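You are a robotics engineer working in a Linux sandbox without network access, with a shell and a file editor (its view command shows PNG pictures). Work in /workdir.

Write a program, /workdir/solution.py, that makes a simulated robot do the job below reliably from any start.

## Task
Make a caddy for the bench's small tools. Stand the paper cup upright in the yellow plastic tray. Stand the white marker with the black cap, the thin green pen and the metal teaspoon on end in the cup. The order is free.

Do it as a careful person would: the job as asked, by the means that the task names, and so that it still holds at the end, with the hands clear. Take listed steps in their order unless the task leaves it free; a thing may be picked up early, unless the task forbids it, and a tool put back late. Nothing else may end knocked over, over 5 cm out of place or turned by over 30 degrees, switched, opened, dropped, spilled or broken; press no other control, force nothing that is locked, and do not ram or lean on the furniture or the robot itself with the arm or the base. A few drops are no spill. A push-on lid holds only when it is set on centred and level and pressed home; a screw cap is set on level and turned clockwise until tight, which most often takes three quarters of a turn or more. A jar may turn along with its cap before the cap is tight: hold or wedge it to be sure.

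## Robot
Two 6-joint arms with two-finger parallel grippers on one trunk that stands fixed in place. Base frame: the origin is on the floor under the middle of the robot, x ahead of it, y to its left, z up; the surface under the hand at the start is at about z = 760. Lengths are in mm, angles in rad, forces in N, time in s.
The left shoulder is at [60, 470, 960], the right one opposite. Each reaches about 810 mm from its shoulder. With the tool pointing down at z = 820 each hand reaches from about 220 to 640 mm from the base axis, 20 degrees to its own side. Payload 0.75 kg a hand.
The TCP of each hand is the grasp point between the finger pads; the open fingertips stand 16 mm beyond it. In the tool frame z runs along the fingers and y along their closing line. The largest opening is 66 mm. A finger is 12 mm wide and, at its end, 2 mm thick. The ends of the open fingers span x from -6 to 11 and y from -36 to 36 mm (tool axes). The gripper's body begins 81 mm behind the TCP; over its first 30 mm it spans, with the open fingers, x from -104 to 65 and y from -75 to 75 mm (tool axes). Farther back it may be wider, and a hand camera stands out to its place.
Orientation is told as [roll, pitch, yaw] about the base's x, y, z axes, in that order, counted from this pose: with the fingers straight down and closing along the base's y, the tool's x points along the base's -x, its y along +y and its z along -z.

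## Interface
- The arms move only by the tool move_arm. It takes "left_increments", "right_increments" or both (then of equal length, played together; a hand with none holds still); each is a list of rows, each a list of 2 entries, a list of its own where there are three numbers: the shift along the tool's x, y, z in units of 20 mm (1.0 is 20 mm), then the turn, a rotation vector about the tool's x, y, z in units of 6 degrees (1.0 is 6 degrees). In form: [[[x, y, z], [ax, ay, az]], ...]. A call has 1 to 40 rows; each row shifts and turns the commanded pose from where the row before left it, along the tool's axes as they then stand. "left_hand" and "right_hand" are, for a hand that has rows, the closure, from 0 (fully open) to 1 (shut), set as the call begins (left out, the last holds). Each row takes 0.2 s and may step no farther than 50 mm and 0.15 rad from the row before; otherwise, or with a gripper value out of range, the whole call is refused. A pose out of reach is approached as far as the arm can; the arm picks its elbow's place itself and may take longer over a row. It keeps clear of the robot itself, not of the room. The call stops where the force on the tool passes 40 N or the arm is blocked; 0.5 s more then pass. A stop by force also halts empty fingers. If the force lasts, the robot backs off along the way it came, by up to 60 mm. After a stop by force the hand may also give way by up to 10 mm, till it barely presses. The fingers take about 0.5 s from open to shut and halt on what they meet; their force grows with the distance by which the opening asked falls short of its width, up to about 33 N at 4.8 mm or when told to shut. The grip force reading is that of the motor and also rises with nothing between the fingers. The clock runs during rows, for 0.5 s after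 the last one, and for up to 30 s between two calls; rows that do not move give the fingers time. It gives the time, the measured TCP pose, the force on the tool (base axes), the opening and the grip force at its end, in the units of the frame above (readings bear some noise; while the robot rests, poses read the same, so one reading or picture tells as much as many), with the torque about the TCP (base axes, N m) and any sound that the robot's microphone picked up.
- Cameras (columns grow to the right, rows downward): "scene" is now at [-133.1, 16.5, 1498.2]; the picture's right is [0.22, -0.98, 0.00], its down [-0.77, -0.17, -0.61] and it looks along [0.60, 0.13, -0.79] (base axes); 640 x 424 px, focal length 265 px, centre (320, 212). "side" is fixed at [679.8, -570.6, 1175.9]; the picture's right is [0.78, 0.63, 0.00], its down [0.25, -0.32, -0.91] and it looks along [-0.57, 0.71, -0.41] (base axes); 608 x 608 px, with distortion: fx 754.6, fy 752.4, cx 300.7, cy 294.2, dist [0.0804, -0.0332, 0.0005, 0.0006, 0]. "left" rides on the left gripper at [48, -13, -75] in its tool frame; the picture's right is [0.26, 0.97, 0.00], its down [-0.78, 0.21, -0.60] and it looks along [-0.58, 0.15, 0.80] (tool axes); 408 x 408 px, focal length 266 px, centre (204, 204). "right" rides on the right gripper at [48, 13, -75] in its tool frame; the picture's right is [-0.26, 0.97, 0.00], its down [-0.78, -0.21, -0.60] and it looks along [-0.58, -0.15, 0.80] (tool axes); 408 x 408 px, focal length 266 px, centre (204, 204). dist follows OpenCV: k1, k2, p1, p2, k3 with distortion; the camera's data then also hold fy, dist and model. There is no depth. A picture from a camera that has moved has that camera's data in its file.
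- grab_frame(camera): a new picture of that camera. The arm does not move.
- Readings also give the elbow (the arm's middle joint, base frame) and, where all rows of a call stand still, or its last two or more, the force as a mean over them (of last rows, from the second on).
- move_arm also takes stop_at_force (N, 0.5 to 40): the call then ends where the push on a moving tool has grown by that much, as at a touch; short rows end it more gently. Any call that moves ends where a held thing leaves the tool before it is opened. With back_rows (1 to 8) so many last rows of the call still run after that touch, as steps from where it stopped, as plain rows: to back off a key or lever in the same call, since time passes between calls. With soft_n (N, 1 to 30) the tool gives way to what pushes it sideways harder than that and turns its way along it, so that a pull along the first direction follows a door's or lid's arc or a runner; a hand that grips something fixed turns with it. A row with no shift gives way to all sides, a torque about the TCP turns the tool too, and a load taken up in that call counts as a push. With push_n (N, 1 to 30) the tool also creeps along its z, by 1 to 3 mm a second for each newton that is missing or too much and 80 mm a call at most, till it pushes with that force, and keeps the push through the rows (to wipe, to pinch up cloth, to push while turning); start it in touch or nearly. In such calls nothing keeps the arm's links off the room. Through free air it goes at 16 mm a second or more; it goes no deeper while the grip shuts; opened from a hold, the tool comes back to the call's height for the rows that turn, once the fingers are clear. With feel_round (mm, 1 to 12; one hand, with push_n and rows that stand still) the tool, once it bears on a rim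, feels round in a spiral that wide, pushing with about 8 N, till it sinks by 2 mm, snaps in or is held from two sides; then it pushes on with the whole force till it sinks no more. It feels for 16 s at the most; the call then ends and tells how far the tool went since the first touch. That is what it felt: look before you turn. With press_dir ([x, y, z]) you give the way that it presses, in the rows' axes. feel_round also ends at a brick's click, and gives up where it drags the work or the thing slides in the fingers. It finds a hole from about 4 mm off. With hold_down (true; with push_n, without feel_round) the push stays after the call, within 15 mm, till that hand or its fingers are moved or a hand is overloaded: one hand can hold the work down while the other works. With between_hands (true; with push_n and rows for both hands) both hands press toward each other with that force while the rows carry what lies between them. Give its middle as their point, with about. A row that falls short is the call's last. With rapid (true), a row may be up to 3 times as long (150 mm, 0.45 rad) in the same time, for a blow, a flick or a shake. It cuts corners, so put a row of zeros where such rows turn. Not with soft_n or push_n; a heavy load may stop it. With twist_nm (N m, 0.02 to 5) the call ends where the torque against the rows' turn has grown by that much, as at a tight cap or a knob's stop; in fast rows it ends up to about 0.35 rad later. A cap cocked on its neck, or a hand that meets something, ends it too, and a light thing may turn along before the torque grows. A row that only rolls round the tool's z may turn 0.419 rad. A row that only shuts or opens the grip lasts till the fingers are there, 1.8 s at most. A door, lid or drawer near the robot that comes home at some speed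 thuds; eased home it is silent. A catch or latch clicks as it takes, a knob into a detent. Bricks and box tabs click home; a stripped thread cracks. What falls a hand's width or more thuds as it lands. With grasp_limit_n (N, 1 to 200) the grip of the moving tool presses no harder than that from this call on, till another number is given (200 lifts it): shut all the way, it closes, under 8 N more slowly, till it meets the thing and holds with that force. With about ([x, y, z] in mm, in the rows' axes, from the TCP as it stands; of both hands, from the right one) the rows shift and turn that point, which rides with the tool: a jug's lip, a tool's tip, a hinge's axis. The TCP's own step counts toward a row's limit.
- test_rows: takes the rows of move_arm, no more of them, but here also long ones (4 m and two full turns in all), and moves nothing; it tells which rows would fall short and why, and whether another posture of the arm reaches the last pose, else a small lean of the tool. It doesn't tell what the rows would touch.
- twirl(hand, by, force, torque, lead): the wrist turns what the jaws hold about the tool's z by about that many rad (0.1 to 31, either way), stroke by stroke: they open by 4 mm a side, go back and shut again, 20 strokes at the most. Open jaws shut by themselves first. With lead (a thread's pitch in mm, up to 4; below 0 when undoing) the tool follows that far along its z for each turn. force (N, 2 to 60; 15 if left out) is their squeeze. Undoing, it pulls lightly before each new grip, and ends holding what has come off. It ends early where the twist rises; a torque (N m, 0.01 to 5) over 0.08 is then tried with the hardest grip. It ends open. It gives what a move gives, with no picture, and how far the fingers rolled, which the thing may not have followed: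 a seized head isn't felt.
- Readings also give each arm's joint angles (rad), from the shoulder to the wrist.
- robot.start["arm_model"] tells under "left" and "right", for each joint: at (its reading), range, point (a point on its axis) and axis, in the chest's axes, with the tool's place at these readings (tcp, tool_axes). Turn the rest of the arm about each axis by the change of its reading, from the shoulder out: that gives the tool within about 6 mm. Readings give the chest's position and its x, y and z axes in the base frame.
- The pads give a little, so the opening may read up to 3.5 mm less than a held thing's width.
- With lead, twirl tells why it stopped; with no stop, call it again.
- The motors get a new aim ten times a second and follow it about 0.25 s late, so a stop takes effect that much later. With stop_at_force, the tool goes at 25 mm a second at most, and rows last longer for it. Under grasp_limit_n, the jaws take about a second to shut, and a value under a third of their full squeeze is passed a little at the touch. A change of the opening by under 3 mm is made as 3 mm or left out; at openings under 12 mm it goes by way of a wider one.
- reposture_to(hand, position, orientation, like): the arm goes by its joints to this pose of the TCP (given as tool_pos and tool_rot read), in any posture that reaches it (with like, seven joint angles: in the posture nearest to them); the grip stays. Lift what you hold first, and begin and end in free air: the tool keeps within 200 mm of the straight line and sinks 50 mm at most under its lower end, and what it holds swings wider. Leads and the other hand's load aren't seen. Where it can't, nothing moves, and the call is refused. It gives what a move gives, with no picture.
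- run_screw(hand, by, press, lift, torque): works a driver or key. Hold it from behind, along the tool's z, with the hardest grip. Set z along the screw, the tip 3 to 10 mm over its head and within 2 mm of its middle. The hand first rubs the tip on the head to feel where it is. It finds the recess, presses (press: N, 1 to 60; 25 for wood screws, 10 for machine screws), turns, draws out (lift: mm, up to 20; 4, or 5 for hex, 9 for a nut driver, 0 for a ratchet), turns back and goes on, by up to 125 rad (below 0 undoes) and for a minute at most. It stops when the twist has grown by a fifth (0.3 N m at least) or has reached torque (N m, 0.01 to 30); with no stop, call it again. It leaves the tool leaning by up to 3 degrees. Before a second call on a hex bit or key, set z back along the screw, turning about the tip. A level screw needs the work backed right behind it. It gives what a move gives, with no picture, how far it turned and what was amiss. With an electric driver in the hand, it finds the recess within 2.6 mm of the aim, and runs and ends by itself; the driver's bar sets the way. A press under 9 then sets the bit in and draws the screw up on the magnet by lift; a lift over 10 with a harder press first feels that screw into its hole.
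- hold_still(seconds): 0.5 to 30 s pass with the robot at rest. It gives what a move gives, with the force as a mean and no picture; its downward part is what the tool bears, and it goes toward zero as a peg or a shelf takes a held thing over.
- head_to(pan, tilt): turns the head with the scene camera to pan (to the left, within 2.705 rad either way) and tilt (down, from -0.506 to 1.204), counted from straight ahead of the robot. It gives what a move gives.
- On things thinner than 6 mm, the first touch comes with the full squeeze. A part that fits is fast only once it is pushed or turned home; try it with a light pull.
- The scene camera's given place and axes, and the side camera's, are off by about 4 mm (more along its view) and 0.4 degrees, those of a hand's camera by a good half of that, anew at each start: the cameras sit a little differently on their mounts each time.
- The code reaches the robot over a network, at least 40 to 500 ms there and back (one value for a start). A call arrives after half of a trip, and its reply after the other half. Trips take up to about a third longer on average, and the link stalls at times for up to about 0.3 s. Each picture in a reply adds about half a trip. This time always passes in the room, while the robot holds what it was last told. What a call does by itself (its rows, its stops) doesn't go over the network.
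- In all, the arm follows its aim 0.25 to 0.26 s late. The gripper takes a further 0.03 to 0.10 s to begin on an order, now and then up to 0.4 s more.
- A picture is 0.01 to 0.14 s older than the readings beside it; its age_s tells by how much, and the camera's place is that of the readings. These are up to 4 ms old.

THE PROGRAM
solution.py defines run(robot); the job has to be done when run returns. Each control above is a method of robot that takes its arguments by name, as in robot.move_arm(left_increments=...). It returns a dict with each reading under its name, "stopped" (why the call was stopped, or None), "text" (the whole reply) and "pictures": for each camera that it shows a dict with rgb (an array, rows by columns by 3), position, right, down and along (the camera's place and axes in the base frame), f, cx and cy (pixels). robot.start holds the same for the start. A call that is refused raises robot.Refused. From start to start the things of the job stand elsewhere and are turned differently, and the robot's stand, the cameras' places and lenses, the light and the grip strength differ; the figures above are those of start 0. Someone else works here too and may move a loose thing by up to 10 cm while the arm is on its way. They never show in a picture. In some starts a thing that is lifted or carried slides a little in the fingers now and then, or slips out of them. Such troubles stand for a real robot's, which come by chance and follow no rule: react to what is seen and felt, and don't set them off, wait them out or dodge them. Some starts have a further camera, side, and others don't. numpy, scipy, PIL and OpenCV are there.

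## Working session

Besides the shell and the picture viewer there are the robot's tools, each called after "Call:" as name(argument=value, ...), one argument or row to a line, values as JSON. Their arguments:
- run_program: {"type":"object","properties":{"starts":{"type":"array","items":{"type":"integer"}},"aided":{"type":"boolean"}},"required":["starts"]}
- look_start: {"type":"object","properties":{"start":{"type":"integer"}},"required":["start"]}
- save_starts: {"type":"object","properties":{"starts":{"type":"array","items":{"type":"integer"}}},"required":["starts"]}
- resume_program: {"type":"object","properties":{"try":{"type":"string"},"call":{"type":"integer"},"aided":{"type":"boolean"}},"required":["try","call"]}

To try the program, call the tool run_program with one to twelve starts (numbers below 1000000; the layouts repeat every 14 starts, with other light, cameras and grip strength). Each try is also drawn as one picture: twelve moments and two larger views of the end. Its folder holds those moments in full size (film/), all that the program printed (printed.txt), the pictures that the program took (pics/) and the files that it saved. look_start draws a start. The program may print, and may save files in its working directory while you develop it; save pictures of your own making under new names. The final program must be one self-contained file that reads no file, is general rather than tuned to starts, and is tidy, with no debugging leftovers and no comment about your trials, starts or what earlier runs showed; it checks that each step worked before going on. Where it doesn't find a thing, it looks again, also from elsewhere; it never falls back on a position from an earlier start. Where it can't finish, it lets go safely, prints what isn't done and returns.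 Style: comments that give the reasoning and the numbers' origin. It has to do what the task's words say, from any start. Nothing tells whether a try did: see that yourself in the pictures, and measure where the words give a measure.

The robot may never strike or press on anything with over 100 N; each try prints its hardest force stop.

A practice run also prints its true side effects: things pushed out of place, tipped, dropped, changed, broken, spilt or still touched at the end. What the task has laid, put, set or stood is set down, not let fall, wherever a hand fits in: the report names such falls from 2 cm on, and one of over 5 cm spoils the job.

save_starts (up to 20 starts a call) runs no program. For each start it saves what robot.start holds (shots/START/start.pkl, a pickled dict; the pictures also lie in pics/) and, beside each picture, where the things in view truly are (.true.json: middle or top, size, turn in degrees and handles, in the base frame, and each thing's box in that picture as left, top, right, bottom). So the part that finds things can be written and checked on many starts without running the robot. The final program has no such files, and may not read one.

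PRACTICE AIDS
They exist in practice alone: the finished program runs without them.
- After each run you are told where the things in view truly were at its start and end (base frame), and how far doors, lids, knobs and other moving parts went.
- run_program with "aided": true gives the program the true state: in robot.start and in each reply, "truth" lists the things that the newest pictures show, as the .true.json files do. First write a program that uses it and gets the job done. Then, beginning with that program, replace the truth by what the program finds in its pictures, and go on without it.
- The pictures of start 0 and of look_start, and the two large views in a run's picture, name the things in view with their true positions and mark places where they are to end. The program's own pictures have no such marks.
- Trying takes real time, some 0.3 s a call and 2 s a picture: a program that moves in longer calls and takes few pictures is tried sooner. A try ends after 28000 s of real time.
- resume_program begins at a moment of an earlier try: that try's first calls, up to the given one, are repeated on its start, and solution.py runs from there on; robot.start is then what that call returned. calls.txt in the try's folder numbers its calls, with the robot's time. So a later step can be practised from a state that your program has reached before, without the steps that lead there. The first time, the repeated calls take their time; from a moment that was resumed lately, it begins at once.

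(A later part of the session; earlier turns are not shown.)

Call:
run_program(
  starts=[3,7],
  aided=true,
)

```text
start 3: the program ran to its end; ended at 479 s after 222 calls; force stops 1, the hardest at 51 N; side effects: none; picture: runs/012_start3/film.png
truly, at the start (base frame, mm): paper cup middle [433.0, -62.0, 816.0], turned -100.0 degrees; tester tray top [391.0, 161.0, 764.0], turned -111.0 degrees; marker pen middle [468.0, 424.0, 769.0], turned -145.0 degrees; paper cup top [433.0, -62.0, 765.0], turned -100.0 degrees; pen middle [349.0, 411.0, 765.0], turned -120.0 degrees; teaspoon middle [353.0, -11.0, 767.0], turned 89.0 degrees; tray for opened packs middle [391.0, 161.0, 777.0], turned -111.0 degrees; sponge middle [570.0, 30.0, 776.0]; microfibre cloth middle [579.0, -199.0, 773.0], its own corners [[589.0, -130.0, 763.0], [658.0, -226.0, 774.0], [585.0, -313.0, 778.0], [465.0, -152.0, 763.0]], 56% lying open; tasting dish middle [570.0, 150.0, 775.0], turned -90.0 degrees; stock card middle [570.0, 440.0, 760.0], turned -87.0 degrees; tasting dish middle [570.0, 250.0, 775.0], turned -90.0 degrees; ink pad middle [700.0, 370.0, 768.0], turned -90.0 degrees; rubber stamp middle [700.0, 505.0, 799.0], turned -90.0 degrees
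truly, at the end (base frame, mm): paper cup middle [390.0, 161.0, 820.0], turned -16.0 degrees; tester tray top [391.0, 161.0, 764.0], turned -111.0 degrees; marker pen middle [382.0, 145.0, 835.0], turned -143.0 degrees; paper cup top [390.0, 161.0, 769.0], turned -16.0 degrees; pen middle [402.0, 186.0, 838.0], turned -135.0 degrees; teaspoon middle [361.0, 154.0, 835.0], turned 7.0 degrees
truly, parts that move: relish carton front flap turns from 0 (shut) to 150 (open) degrees: -0 at the start, -0 to -0 on the way, -0 at the end; right stock cupboard door turns from 0 (shut) to 108 (open) degrees: 0 at the start, 0 to 0 on the way, 0 at the end; check scale tare button slides from 0 (shut) to 2 (open) mm: -0 at the start, -0 to -0 on the way, -0 at the end; left stock cupboard door turns from 0 (shut) to 108 (open) degrees: 0 at the start, 0 to 0 on the way, 0 at the end
the pen is not in the hand
the left arm stopped:  the force on the tool passed its limit at 51 N 
cpu 38

start 7: the program ran to its end; ended at 413 s after 159 calls; force stops 0; side effects: none; picture: runs/012_start7/film.png
truly, at the start (base frame, mm): paper cup middle [351.0, 117.0, 816.0], turned 97.0 degrees; tester tray top [380.0, 250.0, 764.0], turned -90.0 degrees; marker pen middle [319.0, 468.0, 769.0], turned -4.0 degrees; paper cup top [351.0, 117.0, 765.0], turned 97.0 degrees; pen middle [353.0, 521.0, 765.0], turned 6.0 degrees; teaspoon middle [245.0, 82.0, 767.0], turned -115.0 degrees; sponge middle [520.0, 80.0, 776.0]; stock card middle [520.0, 490.0, 760.0], turned -87.0 degrees; tray for opened packs middle [380.0, 250.0, 777.0], turned -90.0 degrees; tasting dish middle [520.0, 300.0, 775.0], turned -90.0 degrees; tasting dish middle [520.0, 200.0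, 775.0], turned -90.0 degrees; microfibre cloth middle [529.0, -149.0, 773.0], its own corners [[539.0, -80.0, 763.0], [608.0, -176.0, 774.0], [535.0, -263.0, 778.0], [415.0, -102.0, 763.0]], 56% lying open; ink pad middle [650.0, 420.0, 768.0], turned -90.0 degrees; rubber stamp middle [650.0, 555.0, 799.0], turned -90.0 degrees
truly, at the end (base frame, mm): paper cup middle [380.0, 249.0, 820.0], turned 158.0 degrees; tester tray top [380.0, 250.0, 764.0], turned -90.0 degrees; marker pen middle [376.0, 229.0, 836.0], turned -122.0 degrees; paper cup top [380.0, 249.0, 769.0], turned 158.0 degrees; pen middle [358.0, 235.0, 837.0], turned -102.0 degrees; teaspoon middle [397.0, 263.0, 836.0], turned -162.0 degrees
truly, parts that move: clear key slides from 0 (shut) to 3 (open) mm: -0 at the start, -0 to -0 on the way, -0 at the end; print key slides from 0 (shut) to 3 (open) mm: -0 at the start, -0 to -0 on the way, -0 at the end; label printer hood turns from 0 (shut) to 100 (open) degrees: -0 at the start, -0 to -0 on the way, -0 at the end; relish carton front flap turns from 0 (shut) to 150 (open) degrees: -0 at the start, -0 to -0 on the way, -0 at the end; relish carton back flap turns from 0 (shut) to 150 (open) degrees: -0 at the start, -0 to -0 on the way, -0 at the end; right stock cupboard door turns from 0 (shut) to 108 (open) degrees: 0 at the start, 0 to 0 on the way, 0 at the end; left stock cupboard door turns from 0 (shut) to 108 (open) degrees: 0 at the start, 0 to 0 on the way, 0 at the end
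cpu 34
```

```bash
cd /workdir; ls; ls src dev; wc -l src/*.py; cat dev/mk.sh
```

```text
__pycache__
dev
pics
runs
shots
solution.py
src
start0
v
dev:
ba.py
ba2.py
built.py
cal_0123456789.pkl
ev.py
exp1.py
exp2.py
exp3.py
fitoff.py
grip.py
harness.py
inhand.py
kin0.py
lag.py
load.py
mk.sh
old_sift_calib.py
rp.py
sil.pkl
t_cal.py
t_cal2.py
t_crop.py
t_det.py
t_det2.py
t_det3.py
t_feat.py
t_fing.py
t_fing2.py
t_incup.py
t_m.py
t_m2.py
t_mos.py
t_plan.py
t_show.py
truecam.py
viz.py

src:
10_base.py
20_arm.py
30_view.py
50_things.py
55_calib.py
60_plan.py
70_job.py
   81 src/10_base.py
  216 src/20_arm.py
  177 src/30_view.py
  387 src/50_things.py
   66 src/55_calib.py
  315 src/60_plan.py
  403 src/70_job.py
 1645 total
#!/bin/sh
# mk.sh [final]: build solution.py, with the recording harness unless "final"
cd /workdir; cat src/*.py > solution.py
[ "$1" = final ] || cat dev/harness.py >> solution.py
python -m py_compile solution.py && python -m pyflakes solution.py 2>/dev/null; wc -l solution.py
```

```bash
cd /workdir; cat src/10_base.py src/20_arm.py src/30_view.py
```

```text
import contextlib
import functools
import itertools

import cv2
import numpy as np
from scipy import ndimage
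from scipy.spatial import ConvexHull
from scipy.spatial.transform import Rotation

UP = np.array([0.0, 0.0, 1.0])
DOWNWARD = np.diag([-1.0, 1.0, -1.0])  # the tool's axes at zero roll, pitch and yaw
FULL_OPENING = 66.0


class Trouble(Exception):
    """A step did not work; the text says what was seen or felt."""


class NotFound(Trouble):
    """A thing was searched for everywhere."""


def turn(axis, angle):
    """Rotation matrices about the x (0), y (1) or z (2) axis; angle may be an array."""
    angle = np.asarray(angle, float)
    i, j = (axis + 1) % 3, (axis + 2) % 3
    m = np.zeros(angle.shape + (3, 3))
    m[..., axis, axis] = 1
    m[..., i, i] = m[..., j, j] = np.cos(angle)
    m[..., j, i] = np.sin(angle)
    m[..., i, j] = -np.sin(angle)
    return m


def spin(vector):
    """The rotation matrix of a rotation vector."""
    return Rotation.from_rotvec(vector).as_matrix()


def spin_vector(matrix):
    return Rotation.from_matrix(matrix).as_rotvec()


def norm(v):
    return np.linalg.norm(v, axis=-1)


def unit(v):
    return v / np.maximum(norm(v), 1e-9)[..., None]


def heading(angle):
    """Level unit vectors at these angles from the base's x axis."""
    return np.stack([np.cos(angle), np.sin(angle), np.zeros_like(angle, float)], -1)


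def bearing(v):
    return np.arctan2(v[..., 1], v[..., 0])


def apply(rot, v):
    return np.einsum("...ij,...j->...i", rot, v)


def inverse(rot):
    return np.swapaxes(rot, -1, -2)


def at_height(point, z):
    return np.array([point[0], point[1], z], float)


def ramp(value, zero, one):
    """0 at zero, 1 at one, and no more or less beyond them."""
    return np.clip((value - zero) / (one - zero), 0, 1)


def grid(*axes):
    """Every combination of the values, as one flat array per axis."""
    return [a.ravel() for a in np.meshgrid(*axes, indexing="ij")]


# ---------------------------------------------------------------------------- the arms

class Arm:
    """One arm: its kinematics, its calibration and its motion.

    Joint vectors are waist, shoulder, elbow, forearm roll, wrist pitch and wrist roll, with
    the right arm's signs. They are true angles: the motors' readings plus the offsets that
    calibrate() finds.
    """

    def __init__(self, robot, side):
        self.robot, self.side = robot, side
        model = robot.start["arm_model"][side]
        point = np.array(model["point"])
        self.outward = 1.0 if side == "left" else -1.0
        self.signs = np.array([-self.outward, 1, 1, -self.outward, 1, -self.outward])
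        self.shoulder = np.array(robot.start["chest position"]) + point[1]
        upper = point[3] - point[1]
        self.upper_arm, self.forearm = norm(upper), norm(point[5] - point[3])
        self.hand = norm(np.array(model["tcp"]) - point[5])
        # The elbow sits ahead of the upper arm's own axis by this angle.
        ahead = np.cross(UP, upper) @ model["axis"][1]
        self.crook = np.arctan2(ahead, upper[2]) - model["at"][1]
        self.limits = np.sort(np.delete(model["range"], 2, 0) * self.signs[:, None], 1)
        self.offsets = np.zeros(6)
        self.reading = robot.start
        self.aim = self.read_joints()  # where the motors were last told to go
        self.sense = np.ones(6)  # the way each joint last turned
        self.trim = np.zeros((2, 6))  # learnt lag, for turning down and for turning up
        pos, rot = self.forward(self.aim)
        place, axes = picture_pose(robot.start["pictures"][side])
        self.given_mount = rot.T @ (place - pos), rot.T @ axes
        self.mount = self.given_mount

    # -- kinematics

    def joint_places(self, q):
        """The elbow and the wrist."""
        def link(angle, length):
            return length * (heading(q[..., 0]) * np.sin(angle)[..., None]
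                             + UP * np.cos(angle)[..., None])
        elbow = self.shoulder + link(q[..., 1] + self.crook, self.upper_arm)
        return elbow, elbow + link(q[..., 1] + q[..., 2], self.forearm)

    def forward(self, q):
        rot = (turn(2, q[..., 0]) @ turn(1, q[..., 1] + q[..., 2]) @ turn(2, q[..., 3])
               @ turn(1, q[..., 4]) @ turn(2, q[..., 5]))
        return self.joint_places(q)[1] + self.hand * rot[..., 2], rot

    def solve(self, pos, rot):
        """Joints for tool poses, elbow up and wrist bent forward; NaN where out of reach."""
        wrist = pos - self.hand * rot[..., 2] - self.shoulder
        a, b = self.upper_arm, self.forearm
        cos = (norm(wrist) ** 2 - a * a - b * b) / (2 * a * b)
        bend = np.arccos(np.where(abs(cos) < 1, cos, np.nan))
        lean = (np.arctan2(norm(wrist[..., :2]), wrist[..., 2])
                - np.arctan2(b * np.sin(bend), a + b * cos))
        m = inverse(turn(2, bearing(wrist)) @ turn(1, lean + bend)) @ rot
        return np.stack([bearing(wrist), lean - self.crook, bend + self.crook,
                         np.arctan2(m[..., 1, 2], m[..., 0, 2]),
                         np.arccos(np.clip(m[..., 2, 2], -1, 1)),
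                         np.arctan2(m[..., 2, 1], -m[..., 2, 0])], -1)

    def leeway(self, q):
        """How far (rad) postures are from a joint's end, a straight elbow or a straight wrist.

        Near the last two, small moves of the tool need large ones of the joints. The forearm
        is kept from rolling past 110 degrees, so that the wrist never has to flip.
        """
        room = np.minimum(q - self.limits[:, 0], self.limits[:, 1] - q).min(-1)
        room = np.minimum.reduce([room, q[..., 2] - self.crook - 0.12, q[..., 4] - 0.2,
                                  1.92 - abs(q[..., 3]), 2.7 - q[..., 2]])
        return np.nan_to_num(room, nan=-1.0)

    # -- readings

    def read_joints(self):
        rot = Rotation.from_euler("xyz", self.reading[self.side + "_tool_rot"]).as_matrix()
        q = self.solve(np.array(self.reading[self.side + "_tool_pos"]), rot @ DOWNWARD)
        coarse = np.delete(self.reading[self.side + "_joint angles"], 2) * self.signs
        return q if np.all(abs(q - coarse) < 0.02) else coarse

    @property
    def joints(self):
        return self.read_joints() + self.offsets

    @property
    def pose(self):
        return self.forward(self.joints)

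    @property
    def opening(self):
        return self.reading[self.side + "_opening"]

    def camera_pose(self, q, mount=None):
        pos, rot = self.forward(q)
        place, axes = mount or self.mount
        return pos + apply(rot, place), rot @ axes

    # -- motion

    def lag(self, q, sense):
        """Where the joints come to rest, less their aim (rad), when turning this way.

        Friction holds each joint back, and the shoulder and the elbow also sag, the more the
        farther the arm leans out. The figures are measured ones; trim follows the rest.
        """
        lean = np.sin(q[1] + self.crook)
        turning_up = np.array([-3, 8 * lean, -4, -4, -5, -4]) / 1000 + self.trim[1]
        turning_down = np.array([3, 29 + 24 * lean, 18, 4, 5, 5]) / 1000 + self.trim[0]
        return np.where(sense > 0, turning_up, turning_down)

    def play(self, aims, **options):
        """Send motor aims as rows: at most 40 a call, each under 50 mm and 0.15 rad."""
        steps = []
        for aim in aims:
            start = steps[-1] if steps else self.aim
            (p0, r0), (p1, r1) = self.forward(start), self.forward(aim)
            n = int(max(norm(p1 - p0) / 44, norm(spin_vector(r0.T @ r1)) / 0.13)) + 1
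            steps += list(np.linspace(start, aim, n + 1)[1:])
        for first in range(0, len(steps), 40):
            pos, rot = self.forward(np.array([self.aim] + steps[first:first + 40]))
            shifts = apply(inverse(rot[:-1]), np.diff(pos, axis=0)) / 20
            turns = spin_vector(inverse(rot[:-1]) @ rot[1:]) / np.radians(6)
            options[self.side + "_increments"] = np.stack([shifts, turns], 1).tolist()
            self.reading = self.robot.move_arm(**options)
            self.aim = steps[first:first + 40][-1]
            if self.reading["stopped"]:
                self.aim = self.read_joints()
                raise Trouble(f"the {self.side} arm stopped: {self.reading['stopped'].split(':')[1].split(';')[0].split('(')[0]}")

    def follow(self, path, learn=True):
        """Go through these postures, a row for each, aiming off by the lag."""
        aims, anchor = [], self.joints
        moved = np.zeros(6, bool)
        for q in path:
            # A joint that is within 2 mrad (about one count of its encoder) is left alone.
            turning = abs(q - anchor) > 0.002
            self.sense = np.where(turning, np.sign(q - anchor), self.sense)
            anchor = np.where(turning, q, anchor)
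            moved |= turning
            aims.append(np.where(moved, q - self.offsets - self.lag(q, self.sense), self.aim))
        self.play(aims + aims[-1:])
        if learn:
            missed = np.clip(self.joints - path[-1], -0.01, 0.01) * moved
            self.trim[(self.sense > 0).astype(int), np.arange(6)] += 0.7 * missed
            self.trim = np.clip(self.trim, -0.02, 0.02)

    def settle(self, q, point=(0.0, 0.0, 0.0), within=1.5):
        """Correct until a point that rides with the tool is within so many mm of its goal."""
        pos, rot = self.forward(q)
        for _ in range(4):
            now, now_rot = self.pose
            if max(norm(now - pos), norm(now - pos + (now_rot - rot) @ point)) < within:
                return
            self.follow([q])

    def line(self, pos, rot, step=12.0, start=None):
        """Postures along the straight line to a pose, step mm (or step/200 rad) apart."""
        p0, r0 = start or self.pose
        swing = spin_vector(r0.T @ rot)
        n = int(max(norm(pos - p0), 200 * norm(swing)) / step) + 1
        share = np.linspace(0, 1, n + 1)[1:, None]
        return self.solve(p0 + share * (pos - p0), r0 @ spin(share * swing))

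    def slide(self, pos, rot=None, step=12.0, learn=True):
        """Move the tool along a straight line."""
        path = self.line(pos, self.pose[1] if rot is None else rot, step)
        if self.leeway(path).min() < -0.1:
            raise Trouble(f"the {self.side} arm cannot reach {np.round(pos)}")
        self.follow(path, learn)

    def nudge(self, shift):
        """A small move that goes on from the last one, with no new allowance for the lag."""
        pos, rot = self.pose
        self.play([self.aim + np.nan_to_num(self.solve(pos + shift, rot) - self.joints)] * 2)

    def sweep(self, start, goal, step=35.0):
        """Postures along the straight line in joint space, about step mm of travel apart."""
        pos, rot = self.forward(np.linspace(start, goal, 9))
        swing = norm(spin_vector(inverse(rot[:-1]) @ rot[1:])).sum()
        n = int(max(norm(np.diff(pos, axis=0)).sum(), 300 * swing) / step) + 1
        return np.linspace(start, goal, n + 1)[1:]

    def resync(self):
        """Make the robot's commanded pose equal to aim; rows only tell changes of it."""
        self.aim = self.read_joints() - (self.lag(self.joints, 1) + self.lag(self.joints, -1)) / 2
        pos, rot = self.forward(self.aim)
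        self.reading = self.robot.reposture_to(
            hand=self.side, position=pos.tolist(),
            orientation=Rotation.from_matrix(rot @ DOWNWARD).as_euler("xyz").tolist(),
            like=np.insert(self.aim * self.signs, 2, 0).tolist())

    def grip(self, opening, force=None):
        """Set the fingers (mm), with rows that stand still to give them time."""
        options = {self.side + "_hand": float(np.clip(1 - opening / FULL_OPENING, 0, 1))}
        if force:
            options["grasp_limit_n"] = force
        self.play([self.aim] * (7 if force else 3), **options)

    def posture(self, swing, radius, z, rot):
        """The posture with the TCP at a bearing and a distance from the shoulder."""
        return self.solve(at_height(self.shoulder + radius * heading(swing), z), rot)

    @property
    def parked(self):
        """Drawn in and turned 60 degrees outward: clear of the bench and the head's view."""
        swing = self.outward * np.radians(60)
        return self.posture(swing, 250, self.shoulder[2] + 70, turn(2, swing / 2) @ DOWNWARD)


def picture_pose(picture):
    axes = np.array([picture["right"], picture["down"], picture["along"]], float).T
    return np.array(picture["position"], float), Rotation.from_matrix(axes).as_matrix()


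# ---------------------------------------------------------------------------- the robot's shape

# A finger's cross-sections in tool axes, fitted to its outline in the hand cameras: z, least
# and most x, and how far its inner and outer face lie beyond half the opening.
FINGER = np.array([[16, -2, 8, 0, 3], [-50, -25, 22, 6, 30], [-72, -22, 20, 6, 30]], float)
FINGERTIP = np.array([3.0, 0.0, 16.0])  # midway between the fingers' ends
# The robot's own table: its front edge, half width and top (the shoulders are 127 mm higher).
STAND_FRONT, STAND_HALF_WIDTH, STAND_TOP = 175.0, 600.0, 833.0


def finger_points(opening, side, step):
    """Points about step mm apart along a finger's four long edges, in tool axes."""
    z = np.linspace(FINGER[0, 0], FINGER[-1, 0], int(88 / step) + 1)
    least, most, inner, outer = (np.interp(-z, -FINGER[:, 0], edge) for edge in FINGER.T[1:])
    return np.vstack([np.c_[x, side * (opening / 2 + y), z]
                      for x in (least, most) for y in (inner, outer)])


def body_balls(arm):
    """Balls (x, y, z, radius) in tool axes that hold the gripper behind its fingers."""
    rail = [(x, y, -86, 17) for x in (-9, 11) for y in np.linspace(-62, 62, 7)]
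    housing = [(-82, 0, -113, 30), (-48, 0, -118, 20), (-10, 0, -118, 36)]
    wrist = [(0, 0, z, 36) for z in (-150, -175, -200)]
    camera = [(x, arm.mount[0][1], -81, r) for x, r in ((34, 8), (55, 13))]
    return np.array(rail + housing + wrist + camera, float)


def arm_balls(arm, q):
    """Middles and radii of balls that hold the arm but for its fingers, in the base frame."""
    pos, rot = arm.forward(q)
    elbow, wrist = (p[..., None, :] for p in arm.joint_places(q))
    body = body_balls(arm)
    share = np.linspace(0, 1, 8)[:, None]
    middles = [pos[..., None, :] + body[:, :3] @ inverse(rot), elbow + share * (wrist - elbow),
               arm.shoulder + share * (elbow - arm.shoulder)]
    return np.concatenate(middles, -2), np.r_[body[:, 3], np.full(16, 42.0)]


# ---------------------------------------------------------------------------- pictures

YELLOW, GREEN, BROWN, BLACK, METAL, COLOUR, EDGE, GREY = range(8)


class View:
    """A picture, with its camera's pose, as maps of how yellow, green, ... each pixel is."""

    def __init__(self, picture, arms, owner=None):
        self.rgb = np.asarray(picture["rgb"], np.float32) + 1
        self.focal = picture["f"]
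        self.middle = np.array([picture["cx"], picture["cy"]]) - 0.5
        self.place, self.axes = picture_pose(picture)
        self.owner = owner
        if owner:
            # The camera's given pose is the freshest reading of the arm's motors.
            rot = self.axes @ owner.given_mount[1].T
            self.motors = owner.solve(self.place - rot @ owner.given_mount[0], rot)
            self.update_pose()
        self.free = self.robot_mask(arms) == 0
        # The maps lie side by side, NaN where the robot is in the way and in a column between.
        maps = np.where(self.free, self.feature_maps(), np.nan)
        maps = np.pad(maps, ((0, 0), (0, 0), (1, 1)), constant_values=np.nan)
        self.maps = np.hstack(list(maps)).astype(np.float32)

    def update_pose(self):
        self.place, self.axes = self.owner.camera_pose(self.motors + self.owner.offsets)

    def project(self, points):
        """Pixels and depths of points."""
        local = (points - self.place) @ self.axes
        depth = local[..., 2]
        return local[..., :2] * self.focal / np.maximum(depth, 1)[..., None] + self.middle, depth

    def read(self, points, feature):
        """A feature (one for all, or one for each) at the points; NaN where they are unseen."""
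        pixels, depth = self.project(points)
        width = self.rgb.shape[1]
        column = np.where(depth > 20, np.clip(pixels[..., 0], -1, width), -1)
        flat = np.stack([column + 1 + feature * (width + 2), np.clip(pixels[..., 1], -2, 999)], -1)
        table = np.resize(flat.astype(np.float32), (depth.size // 1024 + 1, 1024, 2))
        values = cv2.remap(self.maps, table, None, cv2.INTER_LINEAR, borderValue=np.nan)
        return values.ravel()[:depth.size].reshape(depth.shape)

    def hide(self, middles, radii):
        """Leave out what lies behind a thing that is made of these balls."""
        around = heading(np.arange(12) * np.pi / 6)
        mask = self.outline((middles[:, None] + radii[:, None, None] * around).reshape(-1, 3))
        self.maps[np.tile(np.pad(mask, ((0, 0), (1, 1))), GREY + 1) > 0] = np.nan

    def outline(self, points):
        """A mask of the convex hull of those of the points that are before the camera."""
        mask = np.zeros(self.rgb.shape[:2], np.uint8)
        pixels, depth = self.project(points)
        if (depth > 8).sum() > 2:
            cv2.fillConvexPoly(mask, cv2.convexHull(pixels[depth > 8].round().astype(np.int32)), 1)
        return mask

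    def robot_mask(self, arms):
        x, y, z = grid(np.linspace(-300, STAND_FRONT, 12),
                       np.linspace(-1, 1, 25) * STAND_HALF_WIDTH, [STAND_TOP - 50, STAND_TOP])
        mask = self.outline(np.c_[x, y, z])
        for arm in arms:
            own = arm is self.owner
            q = self.motors + arm.offsets if own else arm.joints
            pos, rot = arm.forward(q)
            for side in (-1, 1):
                mask |= self.outline(pos + finger_points(arm.opening, side, 3) @ rot.T)
            if not own:
                middles, radii = arm_balls(arm, q)
                for pixel, depth, radius in zip(*self.project(middles), radii):
                    if depth > radius:
                        cv2.circle(mask, tuple(int(v) for v in pixel),
                                   int(radius * self.focal / depth), 1, -1)
        if not self.owner:
            return cv2.dilate(mask, np.ones((3, 3)))
        # A hand camera sits up to 4 mm off its given place, which is 12 pixels at the fingers.
        # In that margin they are told from the bench by their blackness.
        grown = cv2.dilate(mask, cv2.getStructuringElement(cv2.MORPH_ELLIPSE, (25, 25)))
        if self.owner.opening < FULL_OPENING - 6:  # then their sliders are in the picture, too
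            grown[len(grown) * 2 // 5:] = 1
        value = cv2.GaussianBlur(self.rgb, (0, 0), 1).max(2)
        black = (value < 0.4 * np.percentile(value[grown == 0], 80)).astype(np.uint8)
        black = cv2.morphologyEx(black, cv2.MORPH_OPEN, np.ones((3, 3)))
        return cv2.dilate(black & grown | cv2.erode(mask, np.ones((5, 5))), np.ones((5, 5)))

    def feature_maps(self):
        """Colours are taken against the bench's white, which cancels the light and the cast.

        Each ramp runs between what the thing and what its look-alikes show in the pictures.
        """
        rgb = cv2.GaussianBlur(self.rgb, (0, 0), 0.7)
        least = rgb.min(2)
        rgb = rgb / np.median(rgb[self.free & (least >= np.percentile(least[self.free], 75))], 0)
        scale = rgb.max(2) + 0.08  # the addition keeps the grain of dark pixels colourless
        r, g, b = np.moveaxis(rgb, 2, 0) / scale
        plain = ramp(np.ptp(rgb, axis=2) / scale, 0.3, 0.15)
        grey = rgb.mean(2)
        around = np.clip(np.where(self.free, grey, 0.85) * 150, 1, 255).astype(np.uint8)
        shade = grey / np.maximum(cv2.medianBlur(around, 91) / 150, 0.5)
        # Bare metal mirrors the room: it is much darker or brighter than what is round it.
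        metal = cv2.morphologyEx(ramp(abs(np.log(shade)), 0.1, 0.4) * plain, cv2.MORPH_CLOSE,
                                 np.ones((3, 3)))
        slope = np.hypot(*np.gradient(grey)) / (grey + 0.2)
        return np.array([
            ramp(np.minimum(r, g) - b, 0.2, 0.4) * ramp(abs(r - g - 0.05), 0.28, 0.18),
            ramp(g - np.maximum(r, b), 0.04, 0.2),
            ramp(r - g, 0.06, 0.14) * ramp(abs(g - b - 0.2), 0.2, 0.1),
            ramp(shade, 0.65, 0.35) * plain,
            metal,
            1 - plain,
            np.tanh(np.maximum(slope - 1.5 * np.median(slope[self.free]), 0) / 0.03),
            grey])


def level_grid(middle, half, step, z):
    """A square grid of points on a level plane; rows run along x, columns along y."""
    offsets = np.arange(-half, half + step / 2, step)
    x, y = np.meshgrid(middle[0] + offsets, middle[1] + offsets, indexing="ij")
    return np.dstack([x, y, np.full_like(x, z)])


def pooled(views, places, feature, unseen, within=None):
    """A feature's mean over the views at places(view), or unseen where none of them sees.

    Near views count most. Within a cup, its wall hides some of the points.
    """
    total = weight = 0
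    for view in views:
        points = places(view)
        values = view.read(points, feature)
        seen = np.isfinite(values)
        if within:
            seen &= within.shows(points, view.place)
        share = seen * (100 / norm(points - view.place)) ** 4
        total, weight = total + share * np.nan_to_num(values), weight + share
    return np.where(weight > 0, total / (weight + 1e-12), unseen)
```

```bash
cd /workdir; cat src/50_things.py
```

```text
# ---------------------------------------------------------------------------- the things

BOTH = np.array([-1, 1])
DOUBT = 0.3  # what a feature counts where no view shows it
BENCH = 760.0  # the bench's height as the task gives it; touch and sight correct it


class Kind:
    """What a thing looks like, as parts that are each a list of probes.

    A probe is (along, across, front, feature, sign): a point by the thing's middle where the
    feature should be there (+1) or not (-1). All but the tray are round, and turn
    their front to the camera.
    """

    def __init__(self, name, stations, radii, height, least, parts, veto=np.zeros((0, 5))):
        self.name, self.stations, self.radii = name, stations, radii  # its radius along it
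        self.length = stations[-1] - stations[0]
        self.height = height  # of its middle over the bench, at rest
        self.least = least  # the score that tells it from its look-alikes
        table = np.vstack(parts + [veto])
        self.points, self.features, signs = table[:, :3], table[:, 3].astype(int), table[:, 4]
        member = np.repeat(np.eye(len(parts) + 1), [len(part) for part in parts + [veto]], 0)
        weights = sum(sign * alike / np.maximum(alike.sum(0), 1) for sign in (1, -1)
                      for alike in [member * (signs == sign)[:, None]])
        self.weights = weights[:, :-1] + weights[:, -1:]  # the veto counts against every part

    def probe_points(self, view, middles, ways):
        front = UP if self is TRAY else view.place - middles
        across = unit(np.cross(front, ways))
        axes = np.stack([ways, across, np.cross(ways, across)], -2)
        return middles[..., None, :] + self.points @ axes

    def weights_for(self, views):
        """The hands look down into the cup: they miss its sleeve, but see its rim large."""
        return self.weights[:, :1] if self is CUP and views[0].owner else self.weights

    def readings(self, views, middles, ways, unseen, within=None):
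        places = functools.partial(self.probe_points, middles=middles, ways=ways)
        return pooled(views, places, self.features, unseen, within)

    def score(self, views, middles, ways):
        """How well the whole thing fits at each pose: 0 for bare bench, 1 at the very best."""
        return fair_mean(self.readings(views, middles, ways, DOUBT) @ self.weights_for(views), -1)

    def part_score(self, views, middles, ways, within=None):
        """The same for a thing that is partly hidden: only what can be seen of it counts."""
        values = self.readings(views, middles, ways, np.nan, within)
        weights = self.weights_for(views).mean(1)
        seen = np.isfinite(values)
        shown = seen @ np.maximum(weights, 0)
        # Probes against count as much as those for, also where most of them are hidden.
        against = np.nan_to_num(values) @ np.minimum(weights, 0)
        against *= shown * np.minimum(weights, 0).sum() / (seen @ np.minimum(weights, 0) - 1e-6)
        return (np.nan_to_num(values) @ np.maximum(weights, 0) + against) / (0.7 * shown + 0.3)


def fair_mean(parts, axis):
    """A mean in which the worst part counts most, so that all parts have to be there."""
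    return 0.6 * parts.mean(axis) + 0.4 * parts.min(axis)


def probes(along, across, front, feature, sign):
    return np.stack(np.broadcast_arrays(along, across, front, feature, sign), -1).reshape(-1, 5)


def stripe(stations, half_widths, feature):
    """Probes 2 mm within and 2.5 mm without the outline of a part of a rod."""
    first, last = stations[0], stations[-1]
    along = np.linspace(first + 2, last - 2, int((last - first) / 9) + 2)[:, None]
    half = np.interp(along, stations, half_widths)
    return np.vstack([
        probes(along, (half - 2) * np.array([-1, 0, 1]), 0, feature, 1),
        probes(along, (half + 2.5) * BOTH, 0, feature, -1),
        probes(np.array([[first - 2.5], [last + 2.5]]), 2 * BOTH, 0, feature, -1)])


def contour(stations, half_widths):
    """Probes for an edge along the outline of a part of a rod, and for none 6 mm outside it."""
    along = np.linspace(stations[0], stations[-1], int(np.ptp(stations) / 7))[:, None]
    half = np.interp(along, stations, half_widths)
    return np.vstack([probes(along, half * BOTH, 0, EDGE, 1),
                      probes(along, (half + 6) * BOTH, 0, EDGE, -1)])


def ring(along, radius, feature, sign, degrees=np.arange(0, 360, 10)):
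    angles = np.radians(degrees)
    return probes(along, radius * np.sin(angles), radius * np.cos(angles), feature, sign)


def frame(beyond, front, feature, sign):
    """Probes along the tray's four sides, so far beyond its rim."""
    share, (length, width) = np.linspace(-0.85, 0.85, 6)[:, None], TRAY_HALF + beyond
    return np.vstack([probes(share * length, BOTH * width, front, feature, sign),
                      probes(BOTH * length, share * width, front, feature, sign)])


# All sizes are measured on the things. A rod's way points to its cap, point or bowl, the
# cup's to its mouth, the tray's along its length.
TRAY_HALF, TRAY_HEIGHT, TRAY_FLOOR = np.array([75.0, 55.0]), 35.0, 4.0
CUP_FOOT, CUP_RIM, CUP_HEIGHT, CUP_FLOOR = 29.0, 44.0, 112.0, 5.0
CUP_TAPER = (CUP_RIM - CUP_FOOT) / CUP_HEIGHT


def cup_radius(along):
    """The cup's radius at a distance from its middle toward its mouth."""
    return (CUP_FOOT + CUP_RIM) / 2 + CUP_TAPER * along


def sleeve(alongs, sign):
    return np.vstack([ring(along, cup_radius(along), BROWN, sign, np.arange(-45, 46, 15))
                      for along in alongs])


# The tray: yellow up to its outline, at its rim and its foot, and an edge along the rim.
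TRAY = Kind("yellow tray", [-75, 75], [55, 55], TRAY_HEIGHT / 2, 0.35, [
    np.vstack([frame(-2.5, 17, YELLOW, 1), frame(2.5, 17, YELLOW, -1),
               frame(-5.5, -16, YELLOW, 1), frame(-0.5, -16, YELLOW, -1)]),
    np.vstack([frame(-1, 17, EDGE, 1), frame(5, 17, EDGE, -1), frame(-8, 17, EDGE, -1)])])
# The cup: a thin round rim, and a brown sleeve with a dark band that no dish has.
CUP = Kind("paper cup", [-56, 56], [CUP_FOOT, CUP_RIM], CUP_HEIGHT / 2, 0.4, [
    np.vstack([ring(55, CUP_RIM, EDGE, 1), ring(55, CUP_RIM + 7, EDGE, -1),
               ring(55, CUP_RIM - 8, EDGE, -1)]),
    np.vstack([sleeve([-20, 20], 1), sleeve([-45, 0, 45], -1)])])
# The marker: a black cap and tail, and between them a body that is as white as the bench.
MARKER = Kind("marker", [-67.5, 67.5], [9, 9], 9, 0.38, [
    stripe([17, 67], [9, 9], BLACK), stripe([-68, -60], [8.5, 8.5], BLACK),
    contour([-58, 15], [8.5, 8.5])],
    probes(np.linspace(-55, 12, 6)[:, None, None], 4 * BOTH[:, None], 0, [COLOUR, BLACK], -1))
PEN = Kind("pen", [-71, -62, 53, 71], [3, 5, 5, 1], 5, 0.45, [
    stripe([-62, 20], [4.5, 4.5], GREEN), stripe([20, 53], [4.5, 4.5], BLACK)])
HANDLE, BOWL = ([-70, -55, 22], [4, 4.5, 3]), ([24, 32, 45, 60, 70], [4, 11.5, 14.5, 11, 3])
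SPOON = Kind("teaspoon", HANDLE[0] + BOWL[0], HANDLE[1] + BOWL[1], 7, 0.42, [
    stripe(*HANDLE, METAL), stripe(*BOWL, METAL), contour(*HANDLE), contour(*BOWL)],
    probes(np.linspace(-60, 60, 7)[:, None], 4 * BOTH, 0, COLOUR, -1))
RODS = (SPOON, MARKER, PEN)  # the widest goes first, while the cup has most room


class Thing:
    """A thing of some kind, at a pose."""

    def __init__(self, kind, middle, way, score=0.0):
        self.kind, self.middle, self.way, self.score = kind, middle, way, score

    def at(self, along):
        return self.middle + np.multiply.outer(along, self.way)

    def moved(self, pos, rot):
        return Thing(self.kind, pos + rot @ self.middle, rot @ self.way, self.score)

    def seen_from(self, pos, rot):
        """Its pose in the axes of a tool."""
        return self.moved(-rot.T @ pos, rot.T)

    def balls(self):
        along = np.linspace(self.kind.stations[0] + 4, self.kind.stations[-1] - 4, 14)
        return self.at(along), np.interp(along, self.kind.stations, self.kind.radii)

    def marks(self):
        """Four points on it that tell its place in a picture."""
        if self.kind is CUP:
            return self.at(CUP_HEIGHT / 2) + CUP_RIM * heading(np.arange(4) * np.pi / 2)
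        if self.kind is TRAY:
            corners = np.stack(grid(BOTH * TRAY_HALF[0], BOTH * TRAY_HALF[1], [0]), 1)
            return self.middle + 0.8 * corners @ turn(2, bearing(self.way)).T
        return self.at(np.array([-55, -20, 20, 55]))

    def along_and_off(self, points):
        along = (points - self.middle) @ self.way
        return along, norm(points - self.at(along))

    def distance(self, points):
        """From its surface; the cup and the tray count as their walls alone."""
        if self.kind is TRAY:
            local = (points - self.middle) @ turn(2, bearing(self.way))
            wall = abs((abs(local[..., :2]) - TRAY_HALF).max(-1) + 2)
            return np.hypot(wall, np.maximum(local[..., 2] - TRAY_HEIGHT / 2, 0)) - 2
        along, off = self.along_and_off(points)
        radius = np.interp(along, self.kind.stations, self.kind.radii)
        beyond = abs(along) - self.kind.length / 2
        if self.kind is CUP:
            return np.hypot(off - radius, np.maximum(beyond, 0)) - 1
        return np.hypot(off, np.maximum(beyond + radius, 0)) - radius

    def shows(self, points, eye):
        """Which of the points in or over this cup can be seen from the eye."""
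        along, eye_along = (points - self.middle) @ self.way, (eye - self.middle) @ self.way
        share = (CUP_HEIGHT / 2 - along) / np.maximum(eye_along - along, 1)
        crossing = points + share[..., None] * (eye - points)
        return (share < 0) | (self.along_and_off(crossing)[1] < CUP_RIM - 3)


def foot_of(load):
    """A held rod's far end, and the way to it."""
    way = load.way * np.sign(load.way @ (load.middle - FINGERTIP))
    return load.middle + way * load.kind.length / 2, way


# ---------------------------------------------------------------------------- finding things

JITTER = np.vstack([np.zeros(6), np.random.default_rng(0).normal(size=(119, 6))])


def climb(score, start, spread, rounds=9):
    """The best parameters near a start, by ever closer trials; score takes them in rows."""
    best = np.array(start, float)
    for k in range(rounds):
        trials = best + np.roll(JITTER, k, 1)[:, :len(best)] * np.array(spread) * 0.72 ** k
        values = score(trials)
        best = trials[values.argmax()]
    return best, values.max()


def scan(kind, views, middle, half, count):
    """The likeliest places and bearings of a thing that rests on the bench in a square.

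    Its probes are slid over the views as laid flat at the probes' height.
    """
    step, pad = 2.5, 40  # the padding, in cells, holds the longest thing's probes
    points, weights = kind.points, kind.weights
    angles = np.radians(np.arange(0, 180 if kind is TRAY else 360, 4))
    if kind is CUP:  # it stands on end, and only its rim is level
        points, weights, angles = np.roll(points, -1, 1), weights[:, :1], [0]
    plane = level_grid(middle, half + pad * step, step, BENCH + kind.height)

    @functools.cache
    def laid_flat(feature, height):
        return pooled(views, lambda view: plane + height * UP, feature, DOUBT).astype(np.float32)

    size = len(plane) - 2 * pad
    scores = []
    for angle in angles:
        shifts = np.round(points[:, :2] @ turn(2, angle)[:2, :2].T / step).astype(int) + pad
        parts = np.zeros((weights.shape[1], size, size), np.float32)
        for probe, part in np.argwhere(weights):
            i, j = shifts[probe]
            values = laid_flat(kind.features[probe], points[probe, 2])[i:i + size, j:j + size]
            cv2.scaleAdd(values, weights[probe, part], parts[part], parts[part])
        scores.append(fair_mean(parts, 0))
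    best, bearings = np.max(scores, 0), np.take(angles, np.argmax(scores, 0))
    peaks = np.argwhere(best == ndimage.maximum_filter(best, 11))
    peaks = peaks[np.argsort(-best[tuple(peaks.T)])[:count]]
    return [(*plane[i + pad, j + pad, :2], bearings[i, j]) for i, j in peaks]


def find_resting(kind, views, middle, half, count=4):
    """Candidates for a thing that rests on the bench in a square, best first."""
    def pose(x):
        middles = np.concatenate([x[..., :2], np.full_like(x[..., :1], BENCH + kind.height)], -1)
        return middles, middles * 0 + UP if kind is CUP else heading(x[..., 2])

    found = []
    for seed in scan(kind, views, middle, half, count):
        best, score = climb(lambda x: kind.score(views, *pose(x)), seed, [3, 3, 0.05])
        found.append(Thing(kind, *pose(best), score))
    return sorted(found, key=lambda thing: -thing.score)


def refit(thing, views, spread=4.0):
    """The thing where the views show it near its known place; they may show only a part."""
    def pose(x):
        return thing.middle + x * [1, 1, 0], apply(turn(2, x[..., 2]), thing.way)

    best, score = climb(lambda x: thing.kind.part_score(views, *pose(x)), np.zeros(3),
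                        [spread, spread, spread / 100])
    return Thing(thing.kind, *pose(best), score)


def find_propped(flat, views):
    """A thing that was taken to lie flat, fitted again with any height and slope.

    The first view fixes the plane in which it lies; the others tell where in that plane.
    """
    slide, rise, slope = grid(np.arange(-30, 31, 5), np.arange(0, 61, 5),
                              np.radians(np.arange(-40, 41, 5)))
    rays = views[0].place - flat.at(slide)
    seeds = np.c_[flat.at(slide) + rays * (rise / rays[:, 2])[:, None],
                  flat.way * np.cos(slope)[:, None] + unit(rays) * np.sin(slope)[:, None]]

    def score(x):
        lowest = x[:, 2] - abs(unit(x[:, 3:])[:, 2]) * flat.kind.length / 2
        return flat.kind.score(views, x[:, :3], unit(x[:, 3:])) - ramp(lowest, BENCH, BENCH - 30)

    best, value = climb(score, seeds[score(seeds).argmax()], [2, 2, 3, 0.03, 0.03, 0.05], 12)
    return Thing(flat.kind, best[:3], unit(best[3:]), value)


def find_held(load, pos, rot, view, befores):
    """A held rod's pose (tool axes), from where the head's view differs from earlier ones.

    Between flat fingers it can only swing about their closing line and slide along itself.
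    """
    change = np.full(view.free.shape, np.inf)
    for before in befores:
        ratio = cv2.GaussianBlur(np.log((view.rgb + 15) / (before.rgb + 15)), (0, 0), 0.6)
        ratio -= np.median(ratio[view.free & before.free], 0)
        change = np.minimum(change, np.where(before.free, abs(ratio).max(2), np.inf))
    change = np.where(view.free & np.isfinite(change), np.tanh(change / 0.2), np.nan)
    foot, way = foot_of(load)
    reach = (foot - FINGERTIP) @ way
    pivot = foot - reach * way
    back = np.r_[-13, -7, np.linspace(3, reach - 25, 14)]  # from the foot; the first two are past it
    half = np.interp((load.kind.length / 2 - back) * (way @ load.way), load.kind.stations, load.kind.radii)

    def pose(x):
        swing = turn(1, x[..., 0])
        return pivot + apply(swing, load.middle - pivot + x[..., 1:2] * way), apply(swing, way)

    def score(x):
        """x: the swing, the slide, and how far the head sees the hand from where it is read."""
        middles, ways = (v @ rot.T for v in pose(x))
        across = unit(np.cross(ways, view.place - pos))[:, None]
        axis = (pos + middles)[:, None] + (load.kind.length / 2 - back)[:, None] * ways[:, None]
        offsets = np.multiply.outer([0, -1, 1], half + 6)[:, None] + x[:, 2:]
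        pixels = view.project(axis + offsets[..., None] * across)[0]
        on, *beside = ndimage.map_coordinates(change, np.moveaxis(pixels, -1, 0)[::-1], order=1)
        standing_out = np.nan_to_num(on - np.fmin(*beside), nan=0.15)
        return (standing_out[:, 2:].mean(1) + 0.3 * (standing_out[:, 2:4] - standing_out[:, :2]).mean(1)
                - (x[:, 1] / 100) ** 2 - (x[:, 2] / 20) ** 2)

    seeds = np.stack(grid(np.radians(np.arange(-60, 61, 1.5)), np.arange(-40, 41, 4), [-3, 0, 3]), 1)
    best, value = climb(score, seeds[score(seeds).argmax()], [0.02, 2, 1.5])
    middle, found_way = pose(best)
    return Thing(load.kind, middle, found_way * (way @ load.way), value)


def standing_score(kind, views, feet, ups, cup):
    """How well a rod that stands on these feet stands out from what lies on both its sides.

    Each view counts by the length that the rod has in it.
    """
    along = np.linspace(35, kind.length - 4, 16)
    half = {MARKER: 9.0, PEN: 5.0, SPOON: 4.0}[kind]
    across = np.outer([half - 3, half + 3], BOTH)[..., None]
    axis = feet[:, None] + along[:, None] * ups[:, None]
    top = feet + kind.length * ups
    ridges, lengths, greens, discs = [], [], [], []
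    for view in views:
        side = np.cross(ups[:, None], unit(view.place - axis))
        points = axis[:, :, None, None] + across * unit(side)[:, :, None, None]
        grey = np.where(cup.shows(points, view.place), np.log(view.read(points, GREY)), np.nan)
        step = grey[:, :, 1] - grey[:, :, 0]
        darker = step.min(-1)
        ridge = np.maximum(darker, -step.max(-1)) if kind is MARKER else darker
        ridges.append(np.tanh(np.maximum(ridge, -0.1) / 0.2))
        lengths.append(np.isfinite(ridge) * norm(side) * 200 / norm(view.place - axis))
        greens.append(view.read(axis, GREEN))
        circle = heading(np.arange(8) * np.pi / 4)
        disc = np.log(view.read(top[:, None, None] + np.array([6, 12])[:, None, None] * circle, GREY))
        discs.append(np.nan_to_num(np.tanh((disc[:, 1] - disc[:, 0]) / 0.4), nan=0.3).mean(1))
    lengths = np.array(lengths)
    def mean(values, part=slice(None)):
        return (np.nan_to_num(values) * lengths)[..., part].mean((0, 2)) / (lengths[..., part].mean((0, 2)) + 0.07)
    parts = [mean(ridges, slice(0, 11)), mean(ridges, slice(11, 16))]
    if kind is MARKER:
        parts = [mean(ridges), fair_mean(np.array(discs), 0)]
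    if kind is PEN:
        parts = [mean(ridges), 2 * mean(greens)]
    return fair_mean(np.minimum(parts, 1), 0)


def find_in_cup(rod, views, cup):
    """The best fit of a rod that was let go in the cup at this pose."""
    kind, upward = rod.kind, np.sign(rod.way[2])
    expected = rod.at((cup.at(CUP_HEIGHT / 2) - rod.middle)[2] / rod.way[2]) - cup.middle

    def pose(x):
        """From the x and y of its foot and of where it passes the rim."""
        level = np.pad(x.reshape(-1, 2, 2), ((0, 0), (0, 0), (0, 1)))
        feet = cup.at(CUP_FLOOR - CUP_HEIGHT / 2) + level[:, 0]
        return feet, unit(cup.at(CUP_HEIGHT / 2) + level[:, 1] - feet)

    def score(x):
        outside = np.maximum(norm(x.reshape(-1, 2, 2)) + kind.radii[1] - [CUP_FOOT, CUP_RIM] - 2, 0)
        # Its foot may slide anywhere, but its top mostly stays on its side of the rim.
        strayed = ramp(norm(x[:, 2:] - expected[:2]), 12, 45)
        return standing_score(kind, views, *pose(x), cup) - 0.03 * outside.sum(1) - 0.2 * strayed

    feet, tops = np.arange(-21, 22, 7.0), np.arange(-42, 43, 3.0)
    seeds = np.stack(grid(feet, feet, tops, tops), -1)
    seeds = seeds[(norm(seeds[:, :2]) < 25) & (norm(seeds[:, 2:]) < 43)]
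    best, value = max((climb(score, seed, [4, 4, 1.5, 1.5]) for seed in
                       seeds[np.argsort(-score(seeds))[:24:4]]), key=lambda fit: fit[1])
    (foot,), (up,) = pose(best)
    return Thing(kind, foot + up * kind.length / 2, up * upward, value)
```

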